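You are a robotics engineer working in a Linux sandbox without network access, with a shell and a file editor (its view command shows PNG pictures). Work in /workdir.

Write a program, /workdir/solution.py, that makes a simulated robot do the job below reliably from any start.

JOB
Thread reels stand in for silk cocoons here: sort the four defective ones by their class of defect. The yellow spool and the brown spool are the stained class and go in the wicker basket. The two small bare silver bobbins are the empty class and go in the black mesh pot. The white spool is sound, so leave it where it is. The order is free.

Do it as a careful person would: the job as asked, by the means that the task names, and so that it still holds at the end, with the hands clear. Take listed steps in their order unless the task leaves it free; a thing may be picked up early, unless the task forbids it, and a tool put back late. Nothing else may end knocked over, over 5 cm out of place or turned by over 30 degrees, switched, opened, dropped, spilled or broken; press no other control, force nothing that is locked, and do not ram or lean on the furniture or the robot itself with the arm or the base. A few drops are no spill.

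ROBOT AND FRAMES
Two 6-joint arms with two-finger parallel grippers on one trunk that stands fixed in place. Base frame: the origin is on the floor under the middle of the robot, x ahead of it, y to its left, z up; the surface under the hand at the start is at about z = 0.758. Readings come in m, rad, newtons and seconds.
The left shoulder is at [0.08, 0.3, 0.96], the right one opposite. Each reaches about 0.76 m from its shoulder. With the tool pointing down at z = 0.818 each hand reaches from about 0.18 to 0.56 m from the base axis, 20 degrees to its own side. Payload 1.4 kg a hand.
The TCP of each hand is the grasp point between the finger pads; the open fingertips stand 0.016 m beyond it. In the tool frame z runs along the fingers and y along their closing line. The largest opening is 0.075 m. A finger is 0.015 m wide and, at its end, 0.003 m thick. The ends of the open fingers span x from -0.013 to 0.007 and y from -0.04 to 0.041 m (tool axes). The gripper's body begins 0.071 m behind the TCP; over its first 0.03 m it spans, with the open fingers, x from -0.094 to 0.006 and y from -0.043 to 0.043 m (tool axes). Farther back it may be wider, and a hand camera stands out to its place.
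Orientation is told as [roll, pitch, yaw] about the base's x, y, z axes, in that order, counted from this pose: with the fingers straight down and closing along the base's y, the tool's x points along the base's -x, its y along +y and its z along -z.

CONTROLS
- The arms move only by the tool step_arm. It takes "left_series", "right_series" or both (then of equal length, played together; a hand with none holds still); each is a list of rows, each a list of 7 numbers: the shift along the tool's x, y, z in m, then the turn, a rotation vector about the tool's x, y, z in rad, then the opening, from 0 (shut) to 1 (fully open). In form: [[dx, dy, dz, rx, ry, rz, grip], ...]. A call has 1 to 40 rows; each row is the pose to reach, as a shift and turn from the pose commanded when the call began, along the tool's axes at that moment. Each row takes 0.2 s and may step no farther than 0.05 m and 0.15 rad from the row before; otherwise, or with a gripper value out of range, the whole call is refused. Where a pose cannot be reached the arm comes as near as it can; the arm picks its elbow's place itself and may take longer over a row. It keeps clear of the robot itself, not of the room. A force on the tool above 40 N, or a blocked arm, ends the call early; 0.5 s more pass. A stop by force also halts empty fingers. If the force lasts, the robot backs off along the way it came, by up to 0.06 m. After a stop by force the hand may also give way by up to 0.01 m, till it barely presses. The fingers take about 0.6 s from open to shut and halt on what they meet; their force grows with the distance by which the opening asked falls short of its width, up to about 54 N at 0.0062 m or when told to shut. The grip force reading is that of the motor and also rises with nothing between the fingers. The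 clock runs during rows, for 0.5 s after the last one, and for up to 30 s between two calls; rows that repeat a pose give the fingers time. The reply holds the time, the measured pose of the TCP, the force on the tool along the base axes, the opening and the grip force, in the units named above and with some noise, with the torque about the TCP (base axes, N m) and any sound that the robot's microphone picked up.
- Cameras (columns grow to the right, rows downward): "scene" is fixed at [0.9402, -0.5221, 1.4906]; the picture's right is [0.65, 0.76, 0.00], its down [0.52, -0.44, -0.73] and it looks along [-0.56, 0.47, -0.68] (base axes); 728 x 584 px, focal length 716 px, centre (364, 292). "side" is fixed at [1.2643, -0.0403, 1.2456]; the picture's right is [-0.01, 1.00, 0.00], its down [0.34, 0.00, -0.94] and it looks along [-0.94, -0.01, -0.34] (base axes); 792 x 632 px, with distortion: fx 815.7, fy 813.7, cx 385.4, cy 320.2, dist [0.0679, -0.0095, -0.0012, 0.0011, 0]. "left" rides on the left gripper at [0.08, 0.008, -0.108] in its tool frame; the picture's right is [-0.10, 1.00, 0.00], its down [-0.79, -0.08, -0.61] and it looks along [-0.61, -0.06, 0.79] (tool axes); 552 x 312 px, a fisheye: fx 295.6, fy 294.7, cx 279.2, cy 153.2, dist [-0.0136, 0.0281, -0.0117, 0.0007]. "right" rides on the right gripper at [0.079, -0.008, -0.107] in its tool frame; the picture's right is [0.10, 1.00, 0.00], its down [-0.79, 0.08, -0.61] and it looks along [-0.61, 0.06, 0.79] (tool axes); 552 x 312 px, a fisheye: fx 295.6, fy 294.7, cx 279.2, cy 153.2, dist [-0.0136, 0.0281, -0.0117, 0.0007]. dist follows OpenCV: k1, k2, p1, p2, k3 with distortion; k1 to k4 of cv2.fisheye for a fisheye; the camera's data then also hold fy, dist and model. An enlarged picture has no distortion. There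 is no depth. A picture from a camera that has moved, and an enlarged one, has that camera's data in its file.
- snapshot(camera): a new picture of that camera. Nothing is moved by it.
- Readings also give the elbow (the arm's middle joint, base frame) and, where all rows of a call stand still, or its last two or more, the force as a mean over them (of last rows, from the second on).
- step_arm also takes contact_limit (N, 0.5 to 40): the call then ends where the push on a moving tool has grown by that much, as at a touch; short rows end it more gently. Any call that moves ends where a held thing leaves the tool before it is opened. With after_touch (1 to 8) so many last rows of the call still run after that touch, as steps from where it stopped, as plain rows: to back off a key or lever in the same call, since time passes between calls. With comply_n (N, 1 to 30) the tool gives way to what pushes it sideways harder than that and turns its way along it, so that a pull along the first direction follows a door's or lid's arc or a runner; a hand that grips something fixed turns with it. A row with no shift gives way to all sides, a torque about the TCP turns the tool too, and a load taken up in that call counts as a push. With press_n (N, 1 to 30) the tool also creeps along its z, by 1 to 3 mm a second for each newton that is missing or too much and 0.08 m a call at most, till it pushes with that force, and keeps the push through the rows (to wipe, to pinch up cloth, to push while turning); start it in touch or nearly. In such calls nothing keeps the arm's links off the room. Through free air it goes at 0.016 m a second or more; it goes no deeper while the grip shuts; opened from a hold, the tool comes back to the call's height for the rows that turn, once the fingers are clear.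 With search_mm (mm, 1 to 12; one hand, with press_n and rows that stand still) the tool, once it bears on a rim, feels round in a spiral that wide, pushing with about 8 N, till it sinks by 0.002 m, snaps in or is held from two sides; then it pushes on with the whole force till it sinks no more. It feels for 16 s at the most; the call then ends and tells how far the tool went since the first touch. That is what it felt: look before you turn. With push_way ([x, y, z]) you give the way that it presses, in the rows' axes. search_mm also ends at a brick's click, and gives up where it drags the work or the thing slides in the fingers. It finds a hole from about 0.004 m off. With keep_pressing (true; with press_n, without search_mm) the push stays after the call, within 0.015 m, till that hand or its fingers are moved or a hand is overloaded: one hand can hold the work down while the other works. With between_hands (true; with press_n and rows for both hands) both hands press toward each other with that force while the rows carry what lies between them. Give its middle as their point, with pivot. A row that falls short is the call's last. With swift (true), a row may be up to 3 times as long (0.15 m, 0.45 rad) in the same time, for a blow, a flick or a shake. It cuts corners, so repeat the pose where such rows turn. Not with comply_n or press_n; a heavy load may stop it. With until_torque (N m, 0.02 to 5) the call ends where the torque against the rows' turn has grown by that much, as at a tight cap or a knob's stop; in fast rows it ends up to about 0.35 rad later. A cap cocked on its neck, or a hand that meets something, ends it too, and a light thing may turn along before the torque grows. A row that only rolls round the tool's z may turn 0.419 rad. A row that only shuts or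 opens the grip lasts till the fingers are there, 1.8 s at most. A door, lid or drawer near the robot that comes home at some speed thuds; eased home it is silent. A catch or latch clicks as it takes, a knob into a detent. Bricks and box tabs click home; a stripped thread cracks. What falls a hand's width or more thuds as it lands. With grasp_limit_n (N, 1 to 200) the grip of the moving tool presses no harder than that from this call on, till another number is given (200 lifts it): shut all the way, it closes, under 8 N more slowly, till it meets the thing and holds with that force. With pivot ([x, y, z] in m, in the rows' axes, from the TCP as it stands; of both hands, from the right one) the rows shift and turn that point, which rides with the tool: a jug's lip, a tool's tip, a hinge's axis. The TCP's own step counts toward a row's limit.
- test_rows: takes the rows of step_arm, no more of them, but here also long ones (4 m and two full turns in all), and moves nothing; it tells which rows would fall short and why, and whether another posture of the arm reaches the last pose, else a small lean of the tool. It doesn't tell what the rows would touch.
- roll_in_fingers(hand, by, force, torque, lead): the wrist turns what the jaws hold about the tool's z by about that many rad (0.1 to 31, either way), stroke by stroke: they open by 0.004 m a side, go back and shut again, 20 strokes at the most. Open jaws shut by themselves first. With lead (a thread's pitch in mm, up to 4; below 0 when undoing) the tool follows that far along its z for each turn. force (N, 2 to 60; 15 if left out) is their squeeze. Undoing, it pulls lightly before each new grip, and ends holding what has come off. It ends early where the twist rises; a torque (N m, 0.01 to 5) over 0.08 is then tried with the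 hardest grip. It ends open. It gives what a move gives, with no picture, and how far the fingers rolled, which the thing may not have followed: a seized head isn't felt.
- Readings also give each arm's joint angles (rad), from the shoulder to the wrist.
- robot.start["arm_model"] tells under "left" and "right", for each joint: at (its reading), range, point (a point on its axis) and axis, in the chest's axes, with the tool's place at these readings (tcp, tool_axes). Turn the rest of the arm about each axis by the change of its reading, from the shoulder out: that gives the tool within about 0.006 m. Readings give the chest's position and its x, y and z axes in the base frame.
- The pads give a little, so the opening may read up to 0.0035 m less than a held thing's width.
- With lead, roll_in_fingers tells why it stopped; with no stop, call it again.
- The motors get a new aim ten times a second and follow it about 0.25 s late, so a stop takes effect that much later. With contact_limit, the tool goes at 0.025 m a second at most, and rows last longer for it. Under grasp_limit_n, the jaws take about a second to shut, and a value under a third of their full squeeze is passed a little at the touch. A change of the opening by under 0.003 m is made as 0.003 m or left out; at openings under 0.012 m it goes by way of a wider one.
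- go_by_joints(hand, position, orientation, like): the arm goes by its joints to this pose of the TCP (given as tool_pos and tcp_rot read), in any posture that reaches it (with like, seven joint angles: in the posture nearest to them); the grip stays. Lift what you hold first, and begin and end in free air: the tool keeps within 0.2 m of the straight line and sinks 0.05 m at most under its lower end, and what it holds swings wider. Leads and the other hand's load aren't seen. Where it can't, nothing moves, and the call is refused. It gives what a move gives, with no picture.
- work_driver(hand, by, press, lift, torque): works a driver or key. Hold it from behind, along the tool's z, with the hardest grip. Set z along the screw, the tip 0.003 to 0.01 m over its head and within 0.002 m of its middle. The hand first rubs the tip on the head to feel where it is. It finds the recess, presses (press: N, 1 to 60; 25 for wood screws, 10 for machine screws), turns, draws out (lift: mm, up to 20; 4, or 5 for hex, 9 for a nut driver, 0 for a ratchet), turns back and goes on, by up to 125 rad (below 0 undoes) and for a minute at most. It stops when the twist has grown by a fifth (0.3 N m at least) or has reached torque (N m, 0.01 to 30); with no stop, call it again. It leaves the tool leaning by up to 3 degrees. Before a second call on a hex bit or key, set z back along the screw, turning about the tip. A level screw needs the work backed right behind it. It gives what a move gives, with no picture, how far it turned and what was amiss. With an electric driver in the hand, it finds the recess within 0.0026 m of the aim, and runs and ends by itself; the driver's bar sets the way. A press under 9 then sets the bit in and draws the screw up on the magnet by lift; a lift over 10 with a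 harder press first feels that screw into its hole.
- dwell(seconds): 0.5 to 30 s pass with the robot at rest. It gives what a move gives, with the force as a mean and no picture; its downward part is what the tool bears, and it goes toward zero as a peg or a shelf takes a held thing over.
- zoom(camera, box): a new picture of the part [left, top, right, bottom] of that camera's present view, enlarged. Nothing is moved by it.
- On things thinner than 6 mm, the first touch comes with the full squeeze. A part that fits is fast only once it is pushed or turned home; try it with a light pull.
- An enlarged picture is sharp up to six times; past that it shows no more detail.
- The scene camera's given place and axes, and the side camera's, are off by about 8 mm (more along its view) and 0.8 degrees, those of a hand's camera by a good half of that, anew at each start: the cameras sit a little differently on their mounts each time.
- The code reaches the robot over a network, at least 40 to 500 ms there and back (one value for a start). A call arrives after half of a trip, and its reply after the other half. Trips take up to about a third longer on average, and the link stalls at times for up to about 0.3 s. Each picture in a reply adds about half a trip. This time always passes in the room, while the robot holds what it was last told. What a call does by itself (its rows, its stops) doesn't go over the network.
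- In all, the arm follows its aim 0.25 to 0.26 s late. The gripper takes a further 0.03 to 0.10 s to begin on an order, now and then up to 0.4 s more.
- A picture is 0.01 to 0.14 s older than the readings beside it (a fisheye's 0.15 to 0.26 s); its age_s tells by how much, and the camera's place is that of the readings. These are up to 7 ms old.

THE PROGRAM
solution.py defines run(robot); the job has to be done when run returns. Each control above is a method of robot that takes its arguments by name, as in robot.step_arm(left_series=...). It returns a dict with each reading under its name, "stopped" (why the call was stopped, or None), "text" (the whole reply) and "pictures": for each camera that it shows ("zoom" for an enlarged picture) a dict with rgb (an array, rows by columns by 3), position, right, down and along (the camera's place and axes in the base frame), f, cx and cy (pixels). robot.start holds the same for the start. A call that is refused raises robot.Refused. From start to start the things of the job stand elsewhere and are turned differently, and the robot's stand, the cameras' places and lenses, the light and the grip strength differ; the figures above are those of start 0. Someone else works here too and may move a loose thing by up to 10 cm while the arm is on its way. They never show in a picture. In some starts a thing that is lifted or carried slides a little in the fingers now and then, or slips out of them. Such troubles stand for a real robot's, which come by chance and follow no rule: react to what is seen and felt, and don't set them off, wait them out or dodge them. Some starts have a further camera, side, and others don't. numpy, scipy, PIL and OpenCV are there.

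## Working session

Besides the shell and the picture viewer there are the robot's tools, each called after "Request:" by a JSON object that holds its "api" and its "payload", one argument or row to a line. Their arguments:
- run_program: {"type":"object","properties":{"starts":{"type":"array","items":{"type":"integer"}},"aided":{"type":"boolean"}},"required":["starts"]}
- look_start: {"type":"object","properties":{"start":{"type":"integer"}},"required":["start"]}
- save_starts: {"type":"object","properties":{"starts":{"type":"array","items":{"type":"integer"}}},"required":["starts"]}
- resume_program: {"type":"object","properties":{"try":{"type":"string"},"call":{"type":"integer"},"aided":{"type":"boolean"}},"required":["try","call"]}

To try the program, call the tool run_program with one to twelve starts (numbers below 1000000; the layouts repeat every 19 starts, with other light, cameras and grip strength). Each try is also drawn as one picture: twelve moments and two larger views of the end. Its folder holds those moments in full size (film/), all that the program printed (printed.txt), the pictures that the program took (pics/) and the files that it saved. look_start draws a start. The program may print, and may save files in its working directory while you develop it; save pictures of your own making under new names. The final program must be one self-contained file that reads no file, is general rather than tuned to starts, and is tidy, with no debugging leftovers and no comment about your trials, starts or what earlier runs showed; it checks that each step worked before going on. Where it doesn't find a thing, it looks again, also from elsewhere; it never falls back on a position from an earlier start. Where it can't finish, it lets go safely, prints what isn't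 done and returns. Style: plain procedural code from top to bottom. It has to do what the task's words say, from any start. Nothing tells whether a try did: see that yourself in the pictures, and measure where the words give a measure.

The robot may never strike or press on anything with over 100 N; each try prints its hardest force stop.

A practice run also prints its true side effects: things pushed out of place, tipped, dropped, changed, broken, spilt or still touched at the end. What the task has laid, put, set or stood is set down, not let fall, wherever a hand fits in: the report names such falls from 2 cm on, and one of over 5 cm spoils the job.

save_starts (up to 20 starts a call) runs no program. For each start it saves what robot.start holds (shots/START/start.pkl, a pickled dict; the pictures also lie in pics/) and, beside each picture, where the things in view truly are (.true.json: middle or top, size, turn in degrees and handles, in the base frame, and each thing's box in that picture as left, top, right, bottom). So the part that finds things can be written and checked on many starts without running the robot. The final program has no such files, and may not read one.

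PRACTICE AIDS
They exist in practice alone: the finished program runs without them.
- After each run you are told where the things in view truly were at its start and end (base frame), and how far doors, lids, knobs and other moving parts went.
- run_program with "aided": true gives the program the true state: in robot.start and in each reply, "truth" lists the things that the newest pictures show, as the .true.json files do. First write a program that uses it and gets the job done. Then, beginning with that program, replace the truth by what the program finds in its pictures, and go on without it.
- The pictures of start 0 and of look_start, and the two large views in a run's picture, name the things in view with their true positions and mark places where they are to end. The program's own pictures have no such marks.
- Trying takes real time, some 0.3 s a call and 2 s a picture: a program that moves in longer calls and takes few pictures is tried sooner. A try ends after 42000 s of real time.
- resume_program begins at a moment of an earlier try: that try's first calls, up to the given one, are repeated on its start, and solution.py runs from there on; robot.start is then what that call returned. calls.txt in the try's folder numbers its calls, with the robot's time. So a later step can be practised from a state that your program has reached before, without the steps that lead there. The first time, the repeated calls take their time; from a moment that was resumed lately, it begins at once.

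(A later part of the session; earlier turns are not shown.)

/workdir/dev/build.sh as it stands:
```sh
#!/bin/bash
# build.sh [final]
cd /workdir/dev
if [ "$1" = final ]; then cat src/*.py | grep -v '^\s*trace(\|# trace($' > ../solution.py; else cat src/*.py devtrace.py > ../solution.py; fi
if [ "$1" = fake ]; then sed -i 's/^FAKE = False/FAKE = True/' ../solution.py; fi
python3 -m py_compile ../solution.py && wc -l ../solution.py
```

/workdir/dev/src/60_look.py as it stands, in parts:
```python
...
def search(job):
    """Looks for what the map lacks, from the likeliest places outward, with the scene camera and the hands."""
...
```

Request:
{"api": "run_program", "payload": {
  "starts": [19,21,27,33,34,29,30,35],
  "aided": true
}}

```text
start 19: the program ran to its end; ended at 320 s after 159 calls; force stops 0; side effects: none; picture: runs/011_start19/film.png
truly, at the start (base frame, m): empty bobbin middle [0.433, -0.227, 0.764], turned 173.0 degrees; pen pot middle [0.646, -0.04, 0.807], turned -83.0 degrees; empty bobbin middle [0.506, -0.164, 0.764], turned 158.0 degrees; brown thread spool middle [0.413, -0.154, 0.779], turned 133.0 degrees; finished-work basket middle [0.602, 0.174, 0.808], turned -176.0 degrees; yellow thread spool middle [0.386, -0.376, 0.779], turned 166.0 degrees; white thread spool middle [0.572, -0.332, 0.779], turned -136.0 degrees; middle table drawer middle [0.461, -0.25, 0.666], slid to 0.0 (shut 0.0, open 0.24); right table drawer middle [0.461, -0.53, 0.666], slid to 0.0 (shut 0.0, open 0.24); cut ankara piece middle [0.713, -0.307, 0.758], its own corners [[0.613, -0.232, 0.758], [0.614, -0.379, 0.758], [0.81, -0.379, 0.758], [0.809, -0.231, 0.759]], 100% lying open; mobile phone middle [0.685, -0.165, 0.762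], turned -86.0 degrees; yellow marking chalk middle [0.517, -0.628, 0.761], turned -140.0 degrees; quilted lining piece middle [0.712, -0.476, 0.759], its own corners [[0.616, -0.396, 0.758], [0.608, -0.544, 0.758], [0.806, -0.555, 0.759], [0.813, -0.406, 0.759]], 100% lying open; phone pouch middle [0.795, 0.409, 0.765], its own corners [[0.637, 0.444, 0.759], [0.637, 0.35, 0.759], [0.908, 0.343, 0.761], [0.927, 0.474, 0.764]], 100% lying open
truly, at the end (base frame, m): empty bobbin middle [0.631, -0.02, 0.768], turned 149.0 degrees; pen pot middle [0.646, -0.04, 0.807], turned -82.0 degrees; empty bobbin middle [0.671, -0.029, 0.771], turned -83.0 degrees; brown thread spool middle [0.669, 0.162, 0.787], turned 179.0 degrees; finished-work basket middle [0.602, 0.174, 0.808], turned -176.0 degrees; yellow thread spool middle [0.526, 0.161, 0.787], turned -95.0 degrees; white thread spool middle [0.572, -0.332, 0.779], turned -136.0 degrees; yellow marking chalk middle [0.517, -0.628, 0.761], turned -140.0 degrees; right table drawer middle [0.461, -0.53, 0.666], slid to 0.0 (shut 0.0, open 0.24); left table drawer middle [0.461, 0.75, 0.666], slid to 0.0 (shut 0.0, open 0.24)
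truly, parts that move: middle table drawer slides from 0 (shut) to 240 (open) mm: 0 at the start, 0 to 0 on the way, 0 at the end; right table drawer slides from 0 (shut) to 240 (open) mm: 0 at the start, 0 to 0 on the way, 0 at the end; left table drawer slides from 0 (shut) to 240 (open) mm: 0 at the start, 0 to 0 on the way, 0 at the end; stitch length lever turns from 30 (shut) to -28 (open) degrees: 22 at the start, 22 to 22 on the way, 22 at the end; winder spindle turns from 0 (shut) to 360 (open) degrees: 0 at the start, 0 to 0 on the way, 0 at the end; hand wheel turns from 0 (shut) to 360 (open) degrees: -0 at the start, -0 to -0 on the way, -0 at the end; bobbin winder lever turns from 0 (shut) to 50 (open) degrees: 0 at the start, 0 to 0 on the way, 0 at the end; hand crank turns from 0 (shut) to 360 (open) degrees: -0 at the start, -0 to -0 on the way, -0 at the end

start 21: the program ran to its end; ended at 277 s after 182 calls; force stops 0; side effects: none; picture: runs/011_start21/film.png
truly, at the start (base frame, m): empty bobbin middle [0.549, -0.064, 0.764], turned 151.0 degrees; pen pot middle [0.613, 0.035, 0.807], turned -23.0 degrees; empty bobbin middle [0.581, -0.222, 0.764], turned -66.0 degrees; brown thread spool middle [0.507, 0.077, 0.779], turned -150.0 degrees; finished-work basket middle [0.585, 0.34, 0.809], turned 86.0 degrees; yellow thread spool middle [0.532, -0.269, 0.779], turned -79.0 degrees; white thread spool middle [0.483, -0.229, 0.779], turned -178.0 degrees; middle table drawer middle [0.511, -0.2, 0.666], slid to 0.0 (shut 0.0, open 0.24); right table drawer middle [0.511, -0.48, 0.666], slid to 0.0 (shut 0.0, open 0.24); yellow marking chalk middle [0.567, -0.578, 0.761], turned -140.0 degrees; cut ankara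 piece middle [0.763, -0.257, 0.758], its own corners [[0.663, -0.182, 0.758], [0.664, -0.329, 0.758], [0.86, -0.329, 0.758], [0.859, -0.181, 0.759]], 100% lying open; mobile phone middle [0.735, -0.115, 0.762], turned -86.0 degrees; quilted lining piece middle [0.762, -0.426, 0.759], its own corners [[0.666, -0.346, 0.758], [0.658, -0.494, 0.758], [0.856, -0.505, 0.759], [0.863, -0.356, 0.759]], 100% lying open
truly, at the end (base frame, m): empty bobbin middle [0.618, 0.03, 0.768], turned 157.0 degrees; pen pot middle [0.613, 0.035, 0.807], turned -23.0 degrees; empty bobbin middle [0.59, 0.028, 0.771], turned 4.0 degrees; brown thread spool middle [0.567, 0.316, 0.788], turned -116.0 degrees; finished-work basket middle [0.585, 0.34, 0.809], turned 86.0 degrees; yellow thread spool middle [0.563, 0.376, 0.788], turned 25.0 degrees; white thread spool middle [0.483, -0.229, 0.779], turned -178.0 degrees; yellow marking chalk middle [0.567, -0.578, 0.761], turned -140.0 degrees; right table drawer middle [0.511, -0.48, 0.666], slid to 0.0 (shut 0.0, open 0.24)
truly, parts that move: middle table drawer slides from 0 (shut) to 240 (open) mm: 0 at the start, 0 to 0 on the way, 0 at the end; right table drawer slides from 0 (shut) to 240 (open) mm: 0 at the start, 0 to 0 on the way, 0 at the end; needle bar slides from -3 (shut) to 29 (open) mm: 7.7 at the start, 7.7 to 7.7 on the way, 7.7 at the end; foot pressure screw turns from -180 (shut) to 180 (open) degrees: 0 at the start, 0 to 0 on the way, 0 at the end; stitch length lever turns from 30 (shut) to -28 (open) degrees: 22 at the start, 22 to 22 on the way, 22 at the end; thread tension dial turns from -120 (shut) to 120 (open) degrees: 0 at the start, 0 to 0 on the way, 0 at the end; presser foot slides from 0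 (shut) to 10 (open) mm: 1 at the start, 1 to 1 on the way, 1 at the end; presser foot lever turns from 0 (shut) to 80 (open) degrees: -0 at the start, -0 to -0 on the way, -0 at the end
Looking again: the bobbin is not to be seen where it was

start 27: the program ran to its end; ended at 221 s after 137 calls; force stops 0; side effects: none; picture: runs/011_start27/film.png
truly, at the start (base frame, m): empty bobbin middle [0.407, -0.402, 0.764], turned 71.0 degrees; pen pot middle [0.715, -0.101, 0.807], turned -86.0 degrees; empty bobbin middle [0.6, -0.301, 0.764], turned -60.0 degrees; brown thread spool middle [0.521, -0.073, 0.779], turned -40.0 degrees; finished-work basket middle [0.478, 0.129, 0.808], turned -94.0 degrees; yellow thread spool middle [0.534, -0.454, 0.779], turned 136.0 degrees; white thread spool middle [0.549, -0.237, 0.779], turned 116.0 degrees; middle table drawer middle [0.511, -0.3, 0.666], slid to 0.0 (shut 0.0, open 0.24); mobile phone middle [0.735, -0.215, 0.762], turned -86.0 degrees; right table drawer middle [0.511, -0.58, 0.666], slid to 0.0 (shut 0.0, open 0.24); cut ankara piece middle [0.763, -0.357, 0.758], its own corners [[0.663, -0.282, 0.758], [0.664, -0.429, 0.758], [0.86, -0.429, 0.758], [0.859, -0.281, 0.759]], 100% lying open; yellow marking chalk middle [0.567, -0.678, 0.761], turned -140.0 degrees; quilted lining piece middle [0.762, -0.526, 0.759], its own corners [[0.666, -0.446, 0.758], [0.658, -0.594, 0.758], [0.856, -0.605, 0.759], [0.863, -0.456, 0.759]], 100% lying open
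truly, at the end (base frame, m): empty bobbin middle [0.699, -0.11, 0.768], turned 126.0 degrees; pen pot middle [0.715, -0.101, 0.807], turned -86.0 degrees; empty bobbin middle [0.692, -0.095, 0.772], turned 7.0 degrees; brown thread spool middle [0.462, 0.106, 0.787], turned -117.0 degrees; finished-work basket middle [0.478, 0.129, 0.808], turned -94.0 degrees; yellow thread spool middle [0.466, 0.053, 0.787], turned -113.0 degrees; white thread spool middle [0.549, -0.237, 0.779], turned 116.0 degrees; right table drawer middle [0.511, -0.58, 0.666], slid to 0.0 (shut 0.0, open 0.24); yellow marking chalk middle [0.567, -0.678, 0.761], turned -140.0 degrees; left table drawer middle [0.511, 0.7, 0.666], slid to 0.0 (shut 0.0, open 0.24); middle table drawer middle [0.511, -0.3, 0.666], slid to 0.0 (shut 0.0, open 0.24)
truly, parts that move: middle table drawer slides from 0 (shut) to 240 (open) mm: 0 at the start, 0 to 0 on the way, 0 at the end; right table drawer slides from 0 (shut) to 240 (open) mm: 0 at the start, 0 to 0 on the way, 0 at the end; left table drawer slides from 0 (shut) to 240 (open) mm: 0 at the start, 0 to 0 on the way, 0 at the end; stitch length lever turns from 30 (shut) to -28 (open) degrees: 22 at the start, 22 to 22 on the way, 22 at the end; hand crank turns from 0 (shut) to 360 (open) degrees: -0 at the start, -0 to -0 on the way, -0 at the end; hand wheel turns from 0 (shut) to 360 (open) degrees: -0 at the start, -0 to -0 on the way, -0 at the end; winder spindle turns from 0 (shut) to 360 (open) degrees: 0 at the start, 0 to 0 on the way, 0 at the end; bobbin winder lever turns from 0 (shut) to 50 (open) degrees: 0 at the start, 0 to 0 on the way, 0 at the end

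start 33: the program ran to its end; ended at 267 s after 166 calls; force stops 0; side effects: none; picture: runs/011_start33/film.png
truly, at the start (base frame, m): empty bobbin middle [0.597, -0.12, 0.764], turned -168.0 degrees; pen pot middle [0.557, -0.022, 0.807], turned 18.0 degrees; empty bobbin middle [0.572, -0.168, 0.764], turned 23.0 degrees; brown thread spool middle [0.447, -0.106, 0.779], turned 50.0 degrees; finished-work basket middle [0.672, 0.195, 0.808], turned -162.0 degrees; yellow thread spool middle [0.49, -0.22, 0.779], turned 5.0 degrees; white thread spool middle [0.64, -0.238, 0.779], turned 178.0 degrees; middle table drawer middle [0.511, -0.2, 0.666], slid to 0.0 (shut 0.0, open 0.24); right table drawer middle [0.511, -0.48, 0.666], slid to 0.0 (shut 0.0, open 0.24); yellow marking chalk middle [0.567, -0.578, 0.761], turned -140.0 degrees; cut ankara piece middle [0.763, -0.257, 0.758], its own corners [[0.663, -0.182, 0.758], [0.664, -0.329, 0.758], [0.86, -0.329, 0.758], [0.859, -0.181, 0.759]], 100% lying open; mobile phone middle [0.735, -0.115, 0.762], turned -86.0 degrees; quilted lining piece middle [0.762, -0.426, 0.759], its own corners [[0.666, -0.346, 0.758], [0.658, -0.494, 0.758], [0.856, -0.505, 0.759], [0.863, -0.356, 0.759]], 100% lying open
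truly, at the end (base frame, m): empty bobbin middle [0.559, -0.033, 0.771], turned 160.0 degrees; pen pot middle [0.557, -0.022, 0.807], turned 18.0 degrees; empty bobbin middle [0.542, -0.022, 0.768], turned -38.0 degrees; brown thread spool middle [0.61, 0.165, 0.787], turned 102.0 degrees; finished-work basket middle [0.672, 0.195, 0.808], turned -162.0 degrees; yellow thread spool middle [0.594, 0.191, 0.787], turned -37.0 degrees; white thread spool middle [0.64, -0.238, 0.779], turned 178.0 degrees; yellow marking chalk middle [0.567, -0.578, 0.761], turned -140.0 degrees; right table drawer middle [0.511, -0.48, 0.666], slid to 0.0 (shut 0.0, open 0.24)
truly, parts that move: middle table drawer slides from 0 (shut) to 240 (open) mm: 0 at the start, 0 to 0 on the way, 0 at the end; right table drawer slides from 0 (shut) to 240 (open) mm: 0 at the start, 0 to 0 on the way, 0 at the end; stitch length lever turns from 30 (shut) to -28 (open) degrees: 22 at the start, 22 to 22 on the way, 22 at the end; winder spindle turns from 0 (shut) to 360 (open) degrees: 0 at the start, 0 to 0 on the way, 0 at the end; hand wheel turns from 0 (shut) to 360 (open) degrees: -0 at the start, -0 to -0 on the way, -0 at the end; bobbin winder lever turns from 0 (shut) to 50 (open) degrees: 0 at the start, 0 to 0 on the way, 0 at the end; hand crank turns from 0 (shut) to 360 (open) degrees: -0 at the start, -0 to -0 on the way, -0 at the end

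start 34: the program ran to its end; ended at 315 s after 196 calls; force stops 0; side effects: none; picture: runs/011_start34/film.png
truly, at the start (base frame, m): empty bobbin middle [0.557, -0.195, 0.764], turned 70.0 degrees; pen pot middle [0.635, -0.066, 0.807], turned -130.0 degrees; empty bobbin middle [0.513, -0.023, 0.764], turned 127.0 degrees; brown thread spool middle [0.456, -0.177, 0.779], turned -42.0 degrees; finished-work basket middle [0.654, 0.199, 0.808], turned -145.0 degrees; yellow thread spool middle [0.646, -0.373, 0.779], turned 81.0 degrees; white thread spool middle [0.681, -0.317, 0.779], turned 67.0 degrees; middle table drawer middle [0.561, -0.25, 0.666], slid to 0.0 (shut 0.0, open 0.24); right table drawer middle [0.561, -0.53, 0.666], slid to 0.0 (shut 0.0, open 0.24); yellow marking chalk middle [0.617, -0.628, 0.761], turned -140.0 degrees; mobile phone middle [0.785, -0.165, 0.762], turned -86.0 degrees; cut ankara piece middle [0.813, -0.307, 0.758], its own corners [[0.713, -0.232, 0.758], [0.714, -0.379, 0.758], [0.91, -0.379, 0.758], [0.909, -0.231, 0.759]], 100% lying open
truly, at the end (base frame, m): empty bobbin middle [0.637, -0.086, 0.768], turned -109.0 degrees; pen pot middle [0.635, -0.066, 0.807], turned -130.0 degrees; empty bobbin middle [0.639, -0.066, 0.768], turned -119.0 degrees; brown thread spool middle [0.598, 0.198, 0.787], turned -55.0 degrees; finished-work basket middle [0.654, 0.199, 0.808], turned -145.0 degrees; yellow thread spool middle [0.692, 0.24, 0.787], turned 180.0 degrees; white thread spool middle [0.681, -0.317, 0.779], turned 67.0 degrees; yellow marking chalk middle [0.617, -0.628, 0.761], turned -140.0 degrees; right table drawer middle [0.561, -0.53, 0.666], slid to 0.0 (shut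 0.0, open 0.24)
truly, parts that move: middle table drawer slides from 0 (shut) to 240 (open) mm: 0 at the start, 0 to 0 on the way, 0 at the end; right table drawer slides from 0 (shut) to 240 (open) mm: 0 at the start, 0 to 0 on the way, 0 at the end; stitch length lever turns from 30 (shut) to -28 (open) degrees: 22 at the start, 22 to 22 on the way, 22 at the end; winder spindle turns from 0 (shut) to 360 (open) degrees: 0 at the start, 0 to 0 on the way, 0 at the end; needle bar slides from -3 (shut) to 29 (open) mm: 7.7 at the start, 7.7 to 7.7 on the way, 7.7 at the end; hand wheel turns from 0 (shut) to 360 (open) degrees: -0 at the start, -0 to -0 on the way, -0 at the end; presser foot slides from 0 (shut) to 10 (open) mm: 1 at the start, 1 to 1 on the way, 1 at the end; hand crank turns from 0 (shut) to 360 (open) degrees: -0 at the start, -0 to -0 on the way, -0 at the end

start 29: the program ran to its end; ended at 343 s after 205 calls; force stops 0; side effects: none; picture: runs/011_start29/film.png
truly, at the start (base frame, m): empty bobbin middle [0.551, -0.403, 0.764], turned -57.0 degrees; pen pot middle [0.741, -0.093, 0.807], turned -13.0 degrees; empty bobbin middle [0.473, -0.156, 0.764], turned -88.0 degrees; brown thread spool middle [0.53, -0.129, 0.779], turned -61.0 degrees; finished-work basket middle [0.651, 0.2, 0.809], turned 48.0 degrees; yellow thread spool middle [0.592, -0.454, 0.779], turned 15.0 degrees; white thread spool middle [0.648, -0.235, 0.779], turned 85.0 degrees; right table drawer middle [0.561, -0.58, 0.666], slid to 0.0 (shut 0.0, open 0.24); yellow marking chalk middle [0.617, -0.678, 0.761], turned -140.0 degrees
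truly, at the end (base frame, m): empty bobbin middle [0.767, -0.084, 0.771], turned -73.0 degrees; pen pot middle [0.741, -0.093, 0.807], turned -13.0 degrees; empty bobbin middle [0.716, -0.093, 0.768], turned 4.0 degrees; brown thread spool middle [0.6, 0.172, 0.788], turned -25.0 degrees; finished-work basket middle [0.651, 0.2, 0.809], turned 48.0 degrees; yellow thread spool middle [0.646, 0.216, 0.788], turned 73.0 degrees; white thread spool middle [0.648, -0.235, 0.779], turned 85.0 degrees; right table drawer middle [0.561, -0.58, 0.666], slid to 0.0 (shut 0.0, open 0.24); yellow marking chalk middle [0.617, -0.678, 0.761], turned -140.0 degrees; left table drawer middle [0.561, 0.7, 0.666], slid to 0.0 (shut 0.0, open 0.24)
truly, parts that move: right table drawer slides from 0 (shut) to 240 (open) mm: 0 at the start, 0 to 0 on the way, 0 at the end; left table drawer slides from 0 (shut) to 240 (open) mm: 0 at the start, 0 to 0 on the way, 0 at the end; middle table drawer slides from 0 (shut) to 240 (open) mm: 0 at the start, 0 to 0 on the way, 0 at the end; stitch length lever turns from 30 (shut) to -28 (open) degrees: 22 at the start, 22 to 22 on the way, 22 at the end; hand crank turns from 0 (shut) to 360 (open) degrees: -0 at the start, -0 to -0 on the way, -0 at the end; hand wheel turns from 0 (shut) to 360 (open) degrees: -0 at the start, -0 to -0 on the way, -0 at the end; winder spindle turns from 0 (shut) to 360 (open) degrees: 0 at the start, 0 to 0 on the way, 0 at the end; bobbin winder lever turns from 0 (shut) to 50 (open) degrees: 0 at the start, 0 to 0 on the way, 0 at the end
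Looking again: the bobbin is not to be seen where it was

start 30: the program ran to its end; ended at 266 s after 172 calls; force stops 0; side effects: none; picture: runs/011_start30/film.png
truly, at the start (base frame, m): empty bobbin middle [0.46, -0.185, 0.764], turned -27.0 degrees; pen pot middle [0.735, -0.016, 0.807], turned 13.0 degrees; empty bobbin middle [0.459, -0.136, 0.764], turned 46.0 degrees; brown thread spool middle [0.574, -0.047, 0.779], turned 135.0 degrees; finished-work basket middle [0.588, 0.336, 0.808], turned 109.0 degrees; yellow thread spool middle [0.572, -0.211, 0.779], turned 88.0 degrees; white thread spool middle [0.556, -0.133, 0.779], turned 179.0 degrees; middle table drawer middle [0.561, -0.25, 0.666], slid to 0.0 (shut 0.0, open 0.24); right table drawer middle [0.561, -0.53, 0.666], slid to 0.0 (shut 0.0, open 0.24); yellow marking chalk middle [0.617, -0.628, 0.761], turned -140.0 degrees; mobile phone middle [0.785, -0.165, 0.762], turned -86.0 degrees; cut ankara piece middle [0.813, -0.307, 0.758], its own corners [[0.713, -0.232, 0.758], [0.714, -0.379, 0.758], [0.91, -0.379, 0.758], [0.909, -0.231, 0.759]], 100% lying open
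truly, at the end (base frame, m): empty bobbin middle [0.758, -0.009, 0.768], turned 130.0 degrees; pen pot middle [0.735, -0.016, 0.807], turned 13.0 degrees; empty bobbin middle [0.742, -0.029, 0.768], turned 79.0 degrees; brown thread spool middle [0.613, 0.285, 0.787], turned 113.0 degrees; finished-work basket middle [0.588, 0.336, 0.808], turned 109.0 degrees; yellow thread spool middle [0.551, 0.374, 0.787], turned 156.0 degrees; white thread spool middle [0.556, -0.133, 0.779], turned 179.0 degrees; yellow marking chalk middle [0.617, -0.628, 0.761], turned -140.0 degrees; right table drawer middle [0.561, -0.53, 0.666], slid to 0.0 (shut 0.0, open 0.24)
truly, parts that move: middle table drawer slides from 0 (shut) to 240 (open) mm: 0 at the start, 0 to 0 on the way, 0 at the end; right table drawer slides from 0 (shut) to 240 (open) mm: 0 at the start, 0 to 0 on the way, 0 at the end; stitch length lever turns from 30 (shut) to -28 (open) degrees: 22 at the start, 22 to 22 on the way, 22 at the end; left table drawer slides from 0 (shut) to 240 (open) mm: 0 at the start, 0 to 0 on the way, 0 at the end; hand wheel turns from 0 (shut) to 360 (open) degrees: -0 at the start, -0 to -0 on the way, -0 at the end; hand crank turns from 0 (shut) to 360 (open) degrees: -0 at the start, -0 to -0 on the way, -0 at the end; winder spindle turns from 0 (shut) to 360 (open) degrees: 0 at the start, 0 to 0 on the way, 0 at the end; needle bar slides from -3 (shut) to 29 (open) mm: 7.7 at the start, 7.7 to 7.7 on the way, 7.7 at the end
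Looking again: the bobbin is not to be seen where it was

start 35: the program ran to its end; ended at 245 s after 163 calls; force stops 0; side effects: none; picture: runs/011_start35/film.png
truly, at the start (base frame, m): empty bobbin middle [0.568, -0.198, 0.764], turned -59.0 degrees; pen pot middle [0.734, -0.029, 0.807], turned 86.0 degrees; empty bobbin middle [0.542, -0.131, 0.764], turned -90.0 degrees; brown thread spool middle [0.587, -0.035, 0.779], turned -12.0 degrees; finished-work basket middle [0.653, 0.22, 0.808], turned -161.0 degrees; yellow thread spool middle [0.473, -0.379, 0.779], turned 40.0 degrees; white thread spool middle [0.625, -0.222, 0.779], turned -170.0 degrees; middle table drawer middle [0.561, -0.25, 0.666], slid to 0.0 (shut 0.0, open 0.24); right table drawer middle [0.561, -0.53, 0.666], slid to 0.0 (shut 0.0, open 0.24); yellow marking chalk middle [0.617, -0.628, 0.761], turned -140.0 degrees; mobile phone middle [0.785, -0.165, 0.762], turned -86.0 degrees; cut ankara piece middle [0.813, -0.307, 0.758], its own corners [[0.713, -0.232, 0.758], [0.714, -0.379, 0.758], [0.91, -0.379, 0.758], [0.909, -0.231, 0.759]], 100% lying open
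truly, at the end (base frame, m): empty bobbin middle [0.719, -0.043, 0.768], turned -52.0 degrees; pen pot middle [0.734, -0.029, 0.807], turned 86.0 degrees; empty bobbin middle [0.721, -0.006, 0.768], turned -24.0 degrees; brown thread spool middle [0.709, 0.237, 0.787], turned 28.0 degrees; finished-work basket middle [0.653, 0.22, 0.808], turned -161.0 degrees; yellow thread spool middle [0.581, 0.187, 0.787], turned 158.0 degrees; white thread spool middle [0.625, -0.222, 0.779], turned -170.0 degrees; right table drawer middle [0.561, -0.53, 0.666], slid to 0.0 (shut 0.0, open 0.24); yellow marking chalk middle [0.617, -0.628, 0.761], turned -140.0 degrees
truly, parts that move: middle table drawer slides from 0 (shut) to 240 (open) mm: 0 at the start, 0 to 0 on the way, 0 at the end; right table drawer slides from 0 (shut) to 240 (open) mm: 0 at the start, 0 to 0 on the way, 0 at the end; stitch length lever turns from 30 (shut) to -28 (open) degrees: 22 at the start, 22 to 22 on the way, 22 at the end; hand crank turns from 0 (shut) to 360 (open) degrees: -0 at the start, -0 to -0 on the way, -0 at the end; hand wheel turns from 0 (shut) to 360 (open) degrees: -0 at the start, -0 to -0 on the way, -0 at the end; winder spindle turns from 0 (shut) to 360 (open) degrees: 0 at the start, 0 to 0 on the way, 0 at the end; bobbin winder lever turns from 0 (shut) to 50 (open) degrees: 0 at the start, 0 to 0 on the way, 0 at the end; needle bar slides from -3 (shut) to 29 (open) mm: 7.7 at the start, 7.7 to 7.7 on the way, 7.7 at the end
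```

View /workdir/runs/011_start33/film.png

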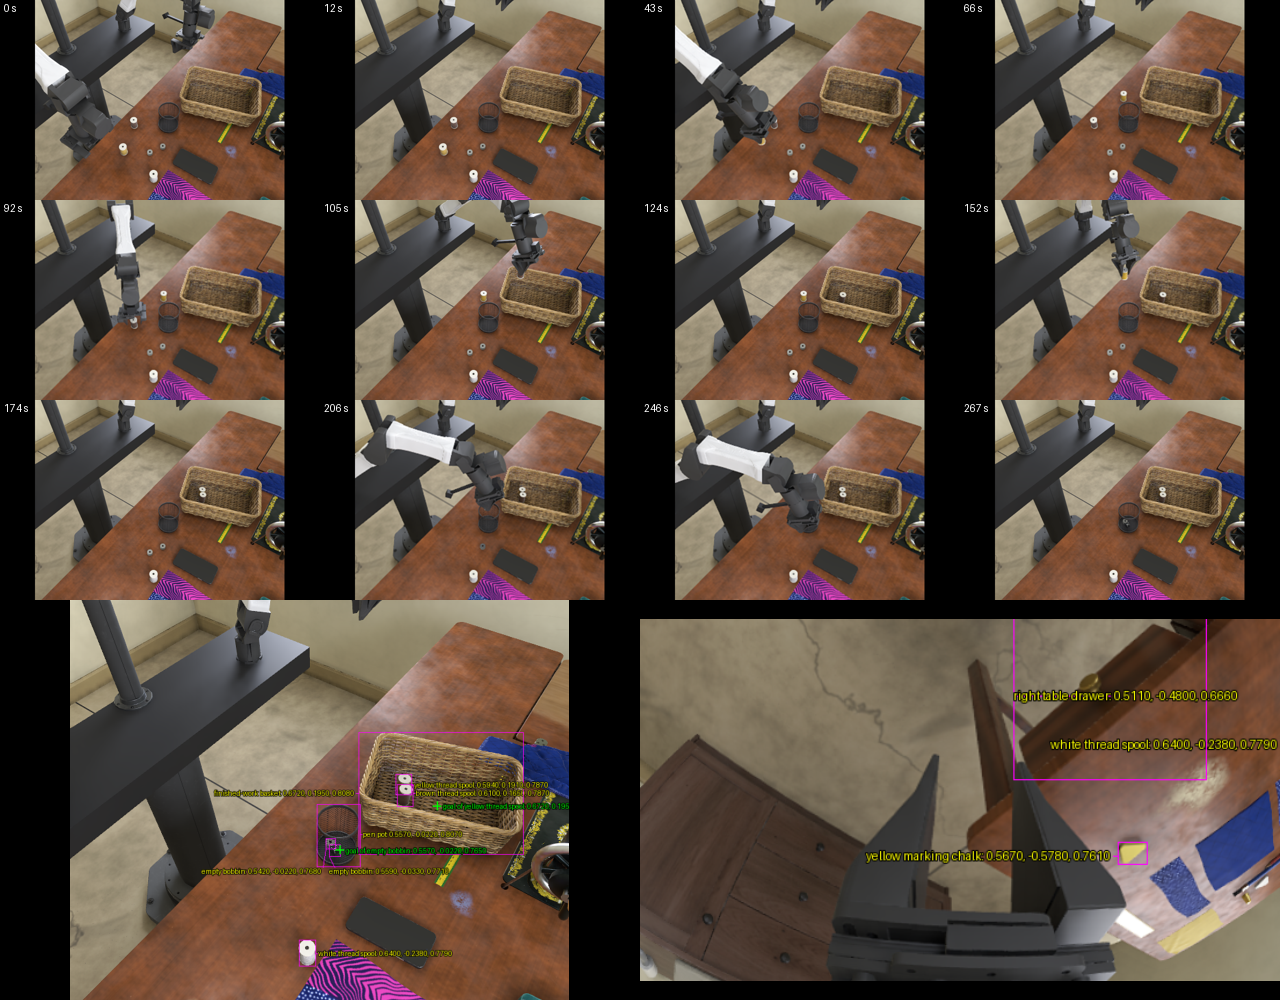

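```bash
cd /workdir/dev; rm -rf src_v2; cp -r src src_v2; cat > stat.py <<'E'
import sys,re,glob,numpy as np
num=lambda s:np.array([float(x) for x in re.findall(r'-?\d+\.?\d*(?:e-?\d+)?',s)])
for d in sorted(sum((glob.glob('/workdir/runs/'+a) for a in sys.argv[1:]),[])):
    L=open(d+'/log.txt').read().splitlines()
    F=[np.linalg.norm(num(l.split('F')[1])[:3]) for l in L if l.startswith('step')]
    g=lambda p:[l for l in L if l.startswith(p)]
    print(d.split('/')[-1],'F%.0f'%max(F),'uns',[l[10:] for l in g('unsettled')],'down',[l[5:] for l in g('down')],'pot',[l.split()[-3] for l in g('pot ')],'bask',[l[13:] for l in g('basket check')],
      'None',sum(l.endswith('None') for l in g('sight')),'minsup',min(float(re.search(r"'(\d\.\d\d)'",l).group(1)) for l in g('sight') if not l.endswith('None')),'cal',[l.split()[-3] for l in g('calibrate')],L[-1])
E
mv stat.py st.py; python3 st.py '011_*' | tr -d "'"
```

```text
011_start19 F16 uns [] down [-3.5, 1.7, -2.9] pot [0.71, 0.63] bask [[0. 1.], [0. 1.]] None 0 minsup 0.84 cal [0.99, 0.96] cpu 55
011_start21 F12 uns [] down [1.3, 1.8, 0.1] pot [0.59, 0.74] bask [[-1.  0.], [-0.  0.]] None 1 minsup 0.7 cal [0.97, 0.94] cpu 52
011_start27 F15 uns [] down [2.4, 3.4] pot [0.67, 0.76] bask [[ 1. -1.], [ 2. -0.]] None 0 minsup 0.77 cal [0.83, 0.82, 0.79, 0.81] cpu 35
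011_start29 F17 uns [] down [0.5, -1.8, 1.5, 3.4] pot [0.57, 0.50] bask [[-0. -0.], [0. 0.]] None 3 minsup 0.84 cal [0.93, 0.97] cpu 59
011_start30 F11 uns [] down [3.3, -1.3, -0.7] pot [0.65, 0.66] bask [[ 0. -1.], [ 0. -0.]] None 1 minsup 0.75 cal [0.93, 0.90] cpu 48
011_start33 F12 uns [] down [2.1, -3.5, -1.5] pot [0.78, 0.73] bask [[2. 0.], [1. 1.]] None 0 minsup 0.77 cal [0.94, 0.96] cpu 52
011_start34 F14 uns [[2.1 0.9 7. ]] down [1.0, -2.7, -0.7, -3.6] pot [0.89, 0.81] bask [[1. 0.], [0. 0.]] None 1 minsup 0.77 cal [0.83, 0.96, 0.88] cpu 57
011_start35 F15 uns [] down [0.3, -1.5, 1.8] pot [0.65, 0.71] bask [[1. 0.], [1. 0.]] None 1 minsup 0.76 cal [0.92, 1.00] cpu 42
```

```bash
cd /workdir/dev; ./build.sh fake
```

```text
1383 ../solution.py
```

Request:
{"api": "run_program", "payload": {
  "starts": [0,1,3,5,7,12],
  "aided": true
}}

```text
start 0: the program ran to its end; ended at 458 s after 241 calls; force stops 0; side effects: none; picture: runs/012_start0/film.png
truly, at the start (base frame, m): empty bobbin middle [0.433, -0.227, 0.764], turned 173.0 degrees; pen pot middle [0.646, -0.04, 0.807], turned -83.0 degrees; empty bobbin middle [0.506, -0.164, 0.764], turned 158.0 degrees; brown thread spool middle [0.413, -0.154, 0.779], turned 133.0 degrees; finished-work basket middle [0.602, 0.174, 0.808], turned -176.0 degrees; yellow thread spool middle [0.386, -0.376, 0.779], turned 166.0 degrees; white thread spool middle [0.572, -0.332, 0.779], turned -136.0 degrees; middle table drawer middle [0.461, -0.25, 0.666], slid to 0.0 (shut 0.0, open 0.24); right table drawer middle [0.461, -0.53, 0.666], slid to 0.0 (shut 0.0, open 0.24); cut ankara piece middle [0.713, -0.307, 0.758], its own corners [[0.613, -0.232, 0.758], [0.614, -0.379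, 0.758], [0.81, -0.379, 0.758], [0.809, -0.231, 0.759]], 100% lying open; mobile phone middle [0.685, -0.165, 0.762], turned -86.0 degrees; yellow marking chalk middle [0.517, -0.628, 0.761], turned -140.0 degrees; quilted lining piece middle [0.712, -0.476, 0.759], its own corners [[0.616, -0.396, 0.758], [0.608, -0.544, 0.758], [0.806, -0.555, 0.759], [0.813, -0.406, 0.759]], 100% lying open; phone pouch middle [0.795, 0.409, 0.765], its own corners [[0.637, 0.444, 0.759], [0.637, 0.35, 0.759], [0.908, 0.343, 0.761], [0.927, 0.474, 0.764]], 100% lying open
truly, at the end (base frame, m): empty bobbin middle [0.637, -0.051, 0.768], turned 119.0 degrees; pen pot middle [0.646, -0.04, 0.807], turned -82.0 degrees; empty bobbin middle [0.626, -0.034, 0.768], turned 137.0 degrees; brown thread spool middle [0.528, 0.142, 0.779], turned -90.0 degrees; finished-work basket middle [0.602, 0.174, 0.808], turned -176.0 degrees; yellow thread spool middle [0.67, 0.162, 0.779], turned 179.0 degrees; white thread spool middle [0.572, -0.332, 0.779], turned -136.0 degrees; yellow marking chalk middle [0.517, -0.628, 0.761], turned -140.0 degrees; right table drawer middle [0.461, -0.53, 0.666], slid to 0.0 (shut 0.0, open 0.24); left table drawer middle [0.461, 0.75, 0.666], slid to 0.0 (shut 0.0, open 0.24)
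truly, parts that move: middle table drawer slides from 0 (shut) to 240 (open) mm: 0 at the start, 0 to 0 on the way, 0 at the end; right table drawer slides from 0 (shut) to 240 (open) mm: 0 at the start, 0 to 0 on the way, 0 at the end; left table drawer slides from 0 (shut) to 240 (open) mm: 0 at the start, 0 to 0 on the way, 0 at the end; stitch length lever turns from 30 (shut) to -28 (open) degrees: 22 at the start, 22 to 22 on the way, 22 at the end; hand crank turns from 0 (shut) to 360 (open) degrees: -0 at the start, -0 to -0 on the way, -0 at the end; hand wheel turns from 0 (shut) to 360 (open) degrees: -0 at the start, -0 to -0 on the way, -0 at the end; winder spindle turns from 0 (shut) to 360 (open) degrees: 0 at the start, 0 to 0 on the way, 0 at the end; bobbin winder lever turns from 0 (shut) to 50 (open) degrees: 0 at the start, 0 to 0 on the way, 0 at the end
Looking again: fake slip
Looking again: the brown spool slipped out of the fingers
Looking again: fake slip
Looking again: the yellow spool slipped out of the fingers

start 1: the program ran to its end; ended at 440 s after 249 calls; force stops 0; side effects: none; picture: runs/012_start1/film.png
truly, at the start (base frame, m): empty bobbin middle [0.558, -0.104, 0.764], turned -35.0 degrees; pen pot middle [0.552, -0.02, 0.807], turned 93.0 degrees; empty bobbin middle [0.403, -0.078, 0.764], turned 104.0 degrees; brown thread spool middle [0.451, -0.084, 0.779], turned 126.0 degrees; finished-work basket middle [0.595, 0.245, 0.808], turned -49.0 degrees; yellow thread spool middle [0.414, -0.223, 0.779], turned 80.0 degrees; white thread spool middle [0.614, -0.11, 0.779], turned 5.0 degrees; middle table drawer middle [0.511, -0.2, 0.666], slid to 0.0 (shut 0.0, open 0.24); right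 table drawer middle [0.511, -0.48, 0.666], slid to 0.0 (shut 0.0, open 0.24); yellow marking chalk middle [0.567, -0.578, 0.761], turned -140.0 degrees; cut ankara piece middle [0.763, -0.257, 0.758], its own corners [[0.663, -0.182, 0.758], [0.664, -0.329, 0.758], [0.86, -0.329, 0.758], [0.859, -0.181, 0.759]], 100% lying open; mobile phone middle [0.735, -0.115, 0.762], turned -86.0 degrees; quilted lining piece middle [0.762, -0.426, 0.759], its own corners [[0.666, -0.346, 0.758], [0.658, -0.494, 0.758], [0.856, -0.505, 0.759], [0.863, -0.356, 0.759]], 100% lying open
truly, at the end (base frame, m): empty bobbin middle [0.549, -0.029, 0.768], turned 115.0 degrees; pen pot middle [0.552, -0.024, 0.807], turned 94.0 degrees; empty bobbin middle [0.561, -0.048, 0.768], turned -93.0 degrees; brown thread spool middle [0.6, 0.216, 0.779], turned -127.0 degrees; finished-work basket middle [0.595, 0.245, 0.808], turned -49.0 degrees; yellow thread spool middle [0.651, 0.193, 0.787], turned 108.0 degrees; white thread spool middle [0.614, -0.11, 0.779], turned 5.0 degrees; yellow marking chalk middle [0.567, -0.578, 0.761], turned -140.0 degrees; right table drawer middle [0.511, -0.48, 0.666], slid to 0.0 (shut 0.0, open 0.24)
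truly, parts that move: middle table drawer slides from 0 (shut) to 240 (open) mm: 0 at the start, 0 to 0 on the way, 0 at the end; right table drawer slides from 0 (shut) to 240 (open) mm: 0 at the start, 0 to 0 on the way, 0 at the end; stitch length lever turns from 30 (shut) to -28 (open) degrees: 22 at the start, 22 to 22 on the way, 22 at the end; winder spindle turns from 0 (shut) to 360 (open) degrees: 0 at the start, 0 to 0 on the way, 0 at the end; hand wheel turns from 0 (shut) to 360 (open) degrees: -0 at the start, -0 to -0 on the way, -0 at the end; bobbin winder lever turns from 0 (shut) to 50 (open) degrees: 0 at the start, 0 to 0 on the way, 0 at the end; hand crank turns from 0 (shut) to 360 (open) degrees: -0 at the start, -0 to -0 on the way, -0 at the end; needle bar slides from -3 (shut) to 29 (open) mm: 7.7 at the start, 7.7 to 7.7 on the way, 7.7 at the end
Looking again: fake slip
Looking again: the brown spool slipped out of the fingers
Looking again: fake slip
Looking again: the brown spool slipped out of the fingers
Looking again: stopped in row 5 (right hand): the held thing left the 
Looking again: the brown spool slipped out of the fingers
Looking again: the brown spool is not to be seen where it was

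start 3: the program ran to its end; ended at 349 s after 190 calls; force stops 0; side effects: none; picture: runs/012_start3/film.png
truly, at the start (base frame, m): empty bobbin middle [0.589, -0.075, 0.764], turned 126.0 degrees; pen pot middle [0.634, 0.04, 0.807], turned -19.0 degrees; empty bobbin middle [0.56, -0.123, 0.764], turned 157.0 degrees; brown thread spool middle [0.509, -0.073, 0.779], turned -170.0 degrees; finished-work basket middle [0.611, 0.256, 0.808], turned -171.0 degrees; yellow thread spool middle [0.524, -0.338, 0.779], turned 80.0 degrees; white thread spool middle [0.572, -0.283, 0.779], turned -54.0 degrees; middle table drawer middle [0.561, -0.2, 0.666], slid to 0.0 (shut 0.0, open 0.24); right table drawer middle [0.561, -0.48, 0.666], slid to 0.0 (shut 0.0, open 0.24); yellow marking chalk middle [0.617, -0.578, 0.761], turned -140.0 degrees; cut ankara piece middle [0.813, -0.257, 0.758], its own corners [[0.713, -0.182, 0.758], [0.714, -0.329, 0.758], [0.91, -0.329, 0.758], [0.909, -0.181, 0.759]], 100% lying open; mobile phone middle [0.785, -0.115, 0.762], turned -86.0 degrees
truly, at the end (base frame, m): empty bobbin middle [0.636, 0.028, 0.768], turned -104.0 degrees; pen pot middle [0.634, 0.04, 0.807], turned -19.0 degrees; empty bobbin middle [0.624, 0.053, 0.768], turned -114.0 degrees; brown thread spool middle [0.681, 0.258, 0.787], turned -119.0 degrees; finished-work basket middle [0.611, 0.256, 0.808], turned -171.0 degrees; yellow thread spool middle [0.544, 0.229, 0.787], turned 118.0 degrees; white thread spool middle [0.572, -0.283, 0.779], turned -54.0 degrees; yellow marking chalk middle [0.617, -0.578, 0.761], turned -140.0 degrees; right table drawer middle [0.561, -0.48, 0.666], slid to 0.0 (shut 0.0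, open 0.24)
truly, parts that move: middle table drawer slides from 0 (shut) to 240 (open) mm: 0 at the start, 0 to 0 on the way, 0 at the end; right table drawer slides from 0 (shut) to 240 (open) mm: 0 at the start, 0 to 0 on the way, 0 at the end; stitch length lever turns from 30 (shut) to -28 (open) degrees: 22 at the start, 22 to 22 on the way, 22 at the end; winder spindle turns from 0 (shut) to 360 (open) degrees: 0 at the start, 0 to 0 on the way, 0 at the end; needle bar slides from -3 (shut) to 29 (open) mm: 7.7 at the start, 7.7 to 7.7 on the way, 7.7 at the end; hand wheel turns from 0 (shut) to 360 (open) degrees: -0 at the start, -0 to -0 on the way, -0 at the end; foot pressure screw turns from -180 (shut) to 180 (open) degrees: 0 at the start, 0 to 0 on the way, 0 at the end; bobbin winder lever turns from 0 (shut) to 50 (open) degrees: 0 at the start, 0 to 0 on the way, 0 at the end
Looking again: fake slip
Looking again: the bobbin slipped out of the fingers

start 5: the program ran to its end; ended at 283 s after 169 calls; force stops 0; side effects: none; picture: runs/012_start5/film.png
truly, at the start (base frame, m): empty bobbin middle [0.481, -0.13, 0.764], turned -129.0 degrees; pen pot middle [0.6, 0.027, 0.807], turned -174.0 degrees; empty bobbin middle [0.513, -0.031, 0.764], turned 103.0 degrees; brown thread spool middle [0.5, 0.093, 0.779], turned -92.0 degrees; finished-work basket middle [0.571, 0.331, 0.808], turned -15.0 degrees; yellow thread spool middle [0.483, -0.222, 0.779], turned -11.0 degrees; white thread spool middle [0.566, -0.157, 0.779], turned -105.0 degrees; middle table drawer middle [0.561, -0.2, 0.666], slid to 0.0 (shut 0.0, open 0.24); right table drawer middle [0.561, -0.48, 0.666], slid to 0.0 (shut 0.0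, open 0.24); yellow marking chalk middle [0.617, -0.578, 0.761], turned -140.0 degrees; cut ankara piece middle [0.813, -0.257, 0.758], its own corners [[0.713, -0.182, 0.758], [0.714, -0.329, 0.758], [0.91, -0.329, 0.758], [0.909, -0.181, 0.759]], 100% lying open; mobile phone middle [0.785, -0.115, 0.762], turned -86.0 degrees; quilted lining piece middle [0.812, -0.426, 0.759], its own corners [[0.716, -0.346, 0.758], [0.708, -0.494, 0.758], [0.906, -0.505, 0.759], [0.913, -0.356, 0.759]], 100% lying open
truly, at the end (base frame, m): empty bobbin middle [0.585, 0.031, 0.771], turned 129.0 degrees; pen pot middle [0.6, 0.027, 0.807], turned -174.0 degrees; empty bobbin middle [0.616, 0.008, 0.768], turned 178.0 degrees; brown thread spool middle [0.503, 0.352, 0.787], turned -137.0 degrees; finished-work basket middle [0.571, 0.331, 0.808], turned -15.0 degrees; yellow thread spool middle [0.642, 0.303, 0.787], turned 12.0 degrees; white thread spool middle [0.566, -0.157, 0.779], turned -105.0 degrees; yellow marking chalk middle [0.617, -0.578, 0.761], turned -140.0 degrees; right table drawer middle [0.561, -0.48, 0.666], slid to 0.0 (shut 0.0, open 0.24)
truly, parts that move: middle table drawer slides from 0 (shut) to 240 (open) mm: 0 at the start, 0 to 0 on the way, 0 at the end; right table drawer slides from 0 (shut) to 240 (open) mm: 0 at the start, 0 to 0 on the way, 0 at the end; stitch length lever turns from 30 (shut) to -28 (open) degrees: 22 at the start, 22 to 22 on the way, 22 at the end; needle bar slides from -3 (shut) to 29 (open) mm: 7.7 at the start, 7.7 to 7.7 on the way, 7.7 at the end; winder spindle turns from 0 (shut) to 360 (open) degrees: 0 at the start, 0 to 0 on the way, 0 at the end; foot pressure screw turns from -180 (shut) to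 180 (open) degrees: 0 at the start, 0 to 0 on the way, 0 at the end; presser foot slides from 0 (shut) to 10 (open) mm: 1 at the start, 1 to 1 on the way, 1 at the end; hand crank turns from 0 (shut) to 360 (open) degrees: -0 at the start, -0 to -0 on the way, -0 at the end
Looking again: fake slip
Looking again: the yellow spool slipped out of the fingers
Looking again: fake slip
Looking again: the bobbin slipped out of the fingers

start 7: the program ran to its end; ended at 383 s after 203 calls; force stops 0; side effects: none; picture: runs/012_start7/film.png
truly, at the start (base frame, m): empty bobbin middle [0.42, -0.133, 0.764], turned 68.0 degrees; pen pot middle [0.58, -0.129, 0.807], turned -81.0 degrees; empty bobbin middle [0.443, -0.218, 0.764], turned 152.0 degrees; brown thread spool middle [0.499, -0.058, 0.779], turned 157.0 degrees; finished-work basket middle [0.52, 0.287, 0.808], turned 26.0 degrees; yellow thread spool middle [0.523, -0.463, 0.779], turned -105.0 degrees; white thread spool middle [0.598, -0.388, 0.779], turned 84.0 degrees; middle table drawer middle [0.511, -0.3, 0.666], slid to 0.0 (shut 0.0, open 0.24); mobile phone middle [0.735, -0.215, 0.762], turned -86.0 degrees; right table drawer middle [0.511, -0.58, 0.666], slid to 0.0 (shut 0.0, open 0.24); cut ankara piece middle [0.763, -0.357, 0.758], its own corners [[0.663, -0.282, 0.758], [0.664, -0.429, 0.758], [0.86, -0.429, 0.758], [0.859, -0.281, 0.759]], 100% lying open; yellow marking chalk middle [0.567, -0.678, 0.761], turned -140.0 degrees; quilted lining piece middle [0.762, -0.526, 0.759], its own corners [[0.666, -0.446, 0.758], [0.658, -0.594, 0.758], [0.856, -0.605, 0.759], [0.863, -0.456, 0.759]], 100% lying open
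truly, at the end (base frame, m): empty bobbin middle [0.558, -0.133, 0.771], turned 153.0 degrees; pen pot middle [0.58, -0.129, 0.807], turned -82.0 degrees; empty bobbin middle [0.571, -0.15, 0.771], turned 12.0 degrees; brown thread spool middle [0.582, 0.312, 0.787], turned -145.0 degrees; finished-work basket middle [0.52, 0.287, 0.808], turned 26.0 degrees; yellow thread spool middle [0.532, 0.296, 0.787], turned -2.0 degrees; white thread spool middle [0.598, -0.388, 0.779], turned 84.0 degrees; right table drawer middle [0.511, -0.58, 0.666], slid to 0.0 (shut 0.0, open 0.24); yellow marking chalk middle [0.567, -0.678, 0.761], turned -140.0 degrees; left table drawer middle [0.511, 0.7, 0.666], slid to 0.0 (shut 0.0, open 0.24)
truly, parts that move: middle table drawer slides from 0 (shut) to 240 (open) mm: 0 at the start, 0 to 0 on the way, 0 at the end; right table drawer slides from 0 (shut) to 240 (open) mm: 0 at the start, 0 to 0 on the way, 0 at the end; left table drawer slides from 0 (shut) to 240 (open) mm: 0 at the start, 0 to 0 on the way, 0 at the end; stitch length lever turns from 30 (shut) to -28 (open) degrees: 22 at the start, 22 to 22 on the way, 22 at the end; hand crank turns from 0 (shut) to 360 (open) degrees: -0 at the start, -0 to -0 on the way, -0 at the end; hand wheel turns from 0 (shut) to 360 (open) degrees: -0 at the start, -0 to -0 on the way, -0 at the end; winder spindle turns from 0 (shut) to 360 (open) degrees: 0 at the start, 0 to 0 on the way, 0 at the end; presser foot slides from 0 (shut) to 10 (open) mm: 1 at the start, 1 to 1 on the way, 1 at the end
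Looking again: fake slip
Looking again: the yellow spool slipped out of the fingers
Looking again: fake slip
Looking again: the yellow spool slipped out of the fingers

start 12: the program ran to its end; ended at 476 s after 241 calls; force stops 0; side effects: none; picture: runs/012_start12/film.png
truly, at the start (base frame, m): empty bobbin middle [0.486, -0.246, 0.764], turned 180.0 degrees; pen pot middle [0.65, -0.057, 0.807], turned 20.0 degrees; empty bobbin middle [0.509, -0.177, 0.764], turned 43.0 degrees; brown thread spool middle [0.513, -0.081, 0.779], turned 12.0 degrees; finished-work basket middle [0.6, 0.241, 0.809], turned 77.0 degrees; yellow thread spool middle [0.492, -0.338, 0.779], turned 140.0 degrees; white thread spool middle [0.601, -0.195, 0.779], turned -18.0 degrees; middle table drawer middle [0.511, -0.25, 0.666], slid to 0.0 (shut 0.0, open 0.24); right table drawer middle [0.511, -0.53, 0.666], slid to 0.0 (shut 0.0, open 0.24); yellow marking chalk middle [0.567, -0.628, 0.761], turned -140.0 degrees; mobile phone middle [0.735, -0.165, 0.762], turned -86.0 degrees; cut ankara piece middle [0.763, -0.307, 0.758], its own corners [[0.663, -0.232, 0.758], [0.664, -0.379, 0.758], [0.86, -0.379, 0.758], [0.859, -0.231, 0.759]], 100% lying open; quilted lining piece middle [0.762, -0.476, 0.759], its own corners [[0.666, -0.396, 0.758], [0.658, -0.544, 0.758], [0.856, -0.555, 0.759], [0.863, -0.406, 0.759]], 100% lying open
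truly, at the end (base frame, m): empty bobbin middle [0.757, -0.105, 0.767], turned 83.0 degrees; pen pot middle [0.65, -0.057, 0.807], turned 20.0 degrees; empty bobbin middle [0.658, -0.052, 0.771], turned 96.0 degrees; brown thread spool middle [0.643, 0.299, 0.788], turned 115.0 degrees; finished-work basket middle [0.601, 0.243, 0.809], turned 77.0 degrees; yellow thread spool middle [0.578, 0.265, 0.779], turned 85.0 degrees; white thread spool middle [0.601, -0.195, 0.779], turned -18.0 degrees; yellow marking chalk middle [0.567, -0.628, 0.761], turned -140.0 degrees; right table drawer middle [0.511, -0.53, 0.666], slid to 0.0 (shut 0.0, open 0.24); left table drawer middle [0.511, 0.75, 0.666], slid to 0.0 (shut 0.0, open 0.24)
truly, parts that move: middle table drawer slides from 0 (shut) to 240 (open) mm: 0 at the start, 0 to 0 on the way, 0 at the end; right table drawer slides from 0 (shut) to 240 (open) mm: 0 at the start, 0 to 0 on the way, 0 at the end; left table drawer slides from 0 (shut) to 240 (open) mm: 0 at the start, 0 to 0 on the way, 0 at the end; stitch length lever turns from 30 (shut) to -28 (open) degrees: 22 at the start, 22 to 22 on the way, 22 at the end; winder spindle turns from 0 (shut) to 360 (open) degrees: 0 at the start, 0 to 0 on the way, 0 at the end; hand crank turns from 0 (shut) to 360 (open) degrees: -0 at the start, -0 to -0 on the way, -0 at the end; hand wheel turns from 0 (shut) to 360 (open) degrees: -0 at the start, -0 to -0 on the way, -0 at the end; needle bar slides from -3 (shut) to 29 (open) mm: 7.7 at the start, 7.7 to 7.7 on the way, 7.7 at the end
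Looking again: fake slip
Looking again: the yellow spool slipped out of the fingers
Looking again: the bobbin is not to be seen where it was
Looking again: fake slip
Looking again: the bobbin slipped out of the fingers
Looking again: the yellow spool is not to be seen where it was
Not done: 1 bobbin not in the pot.
```

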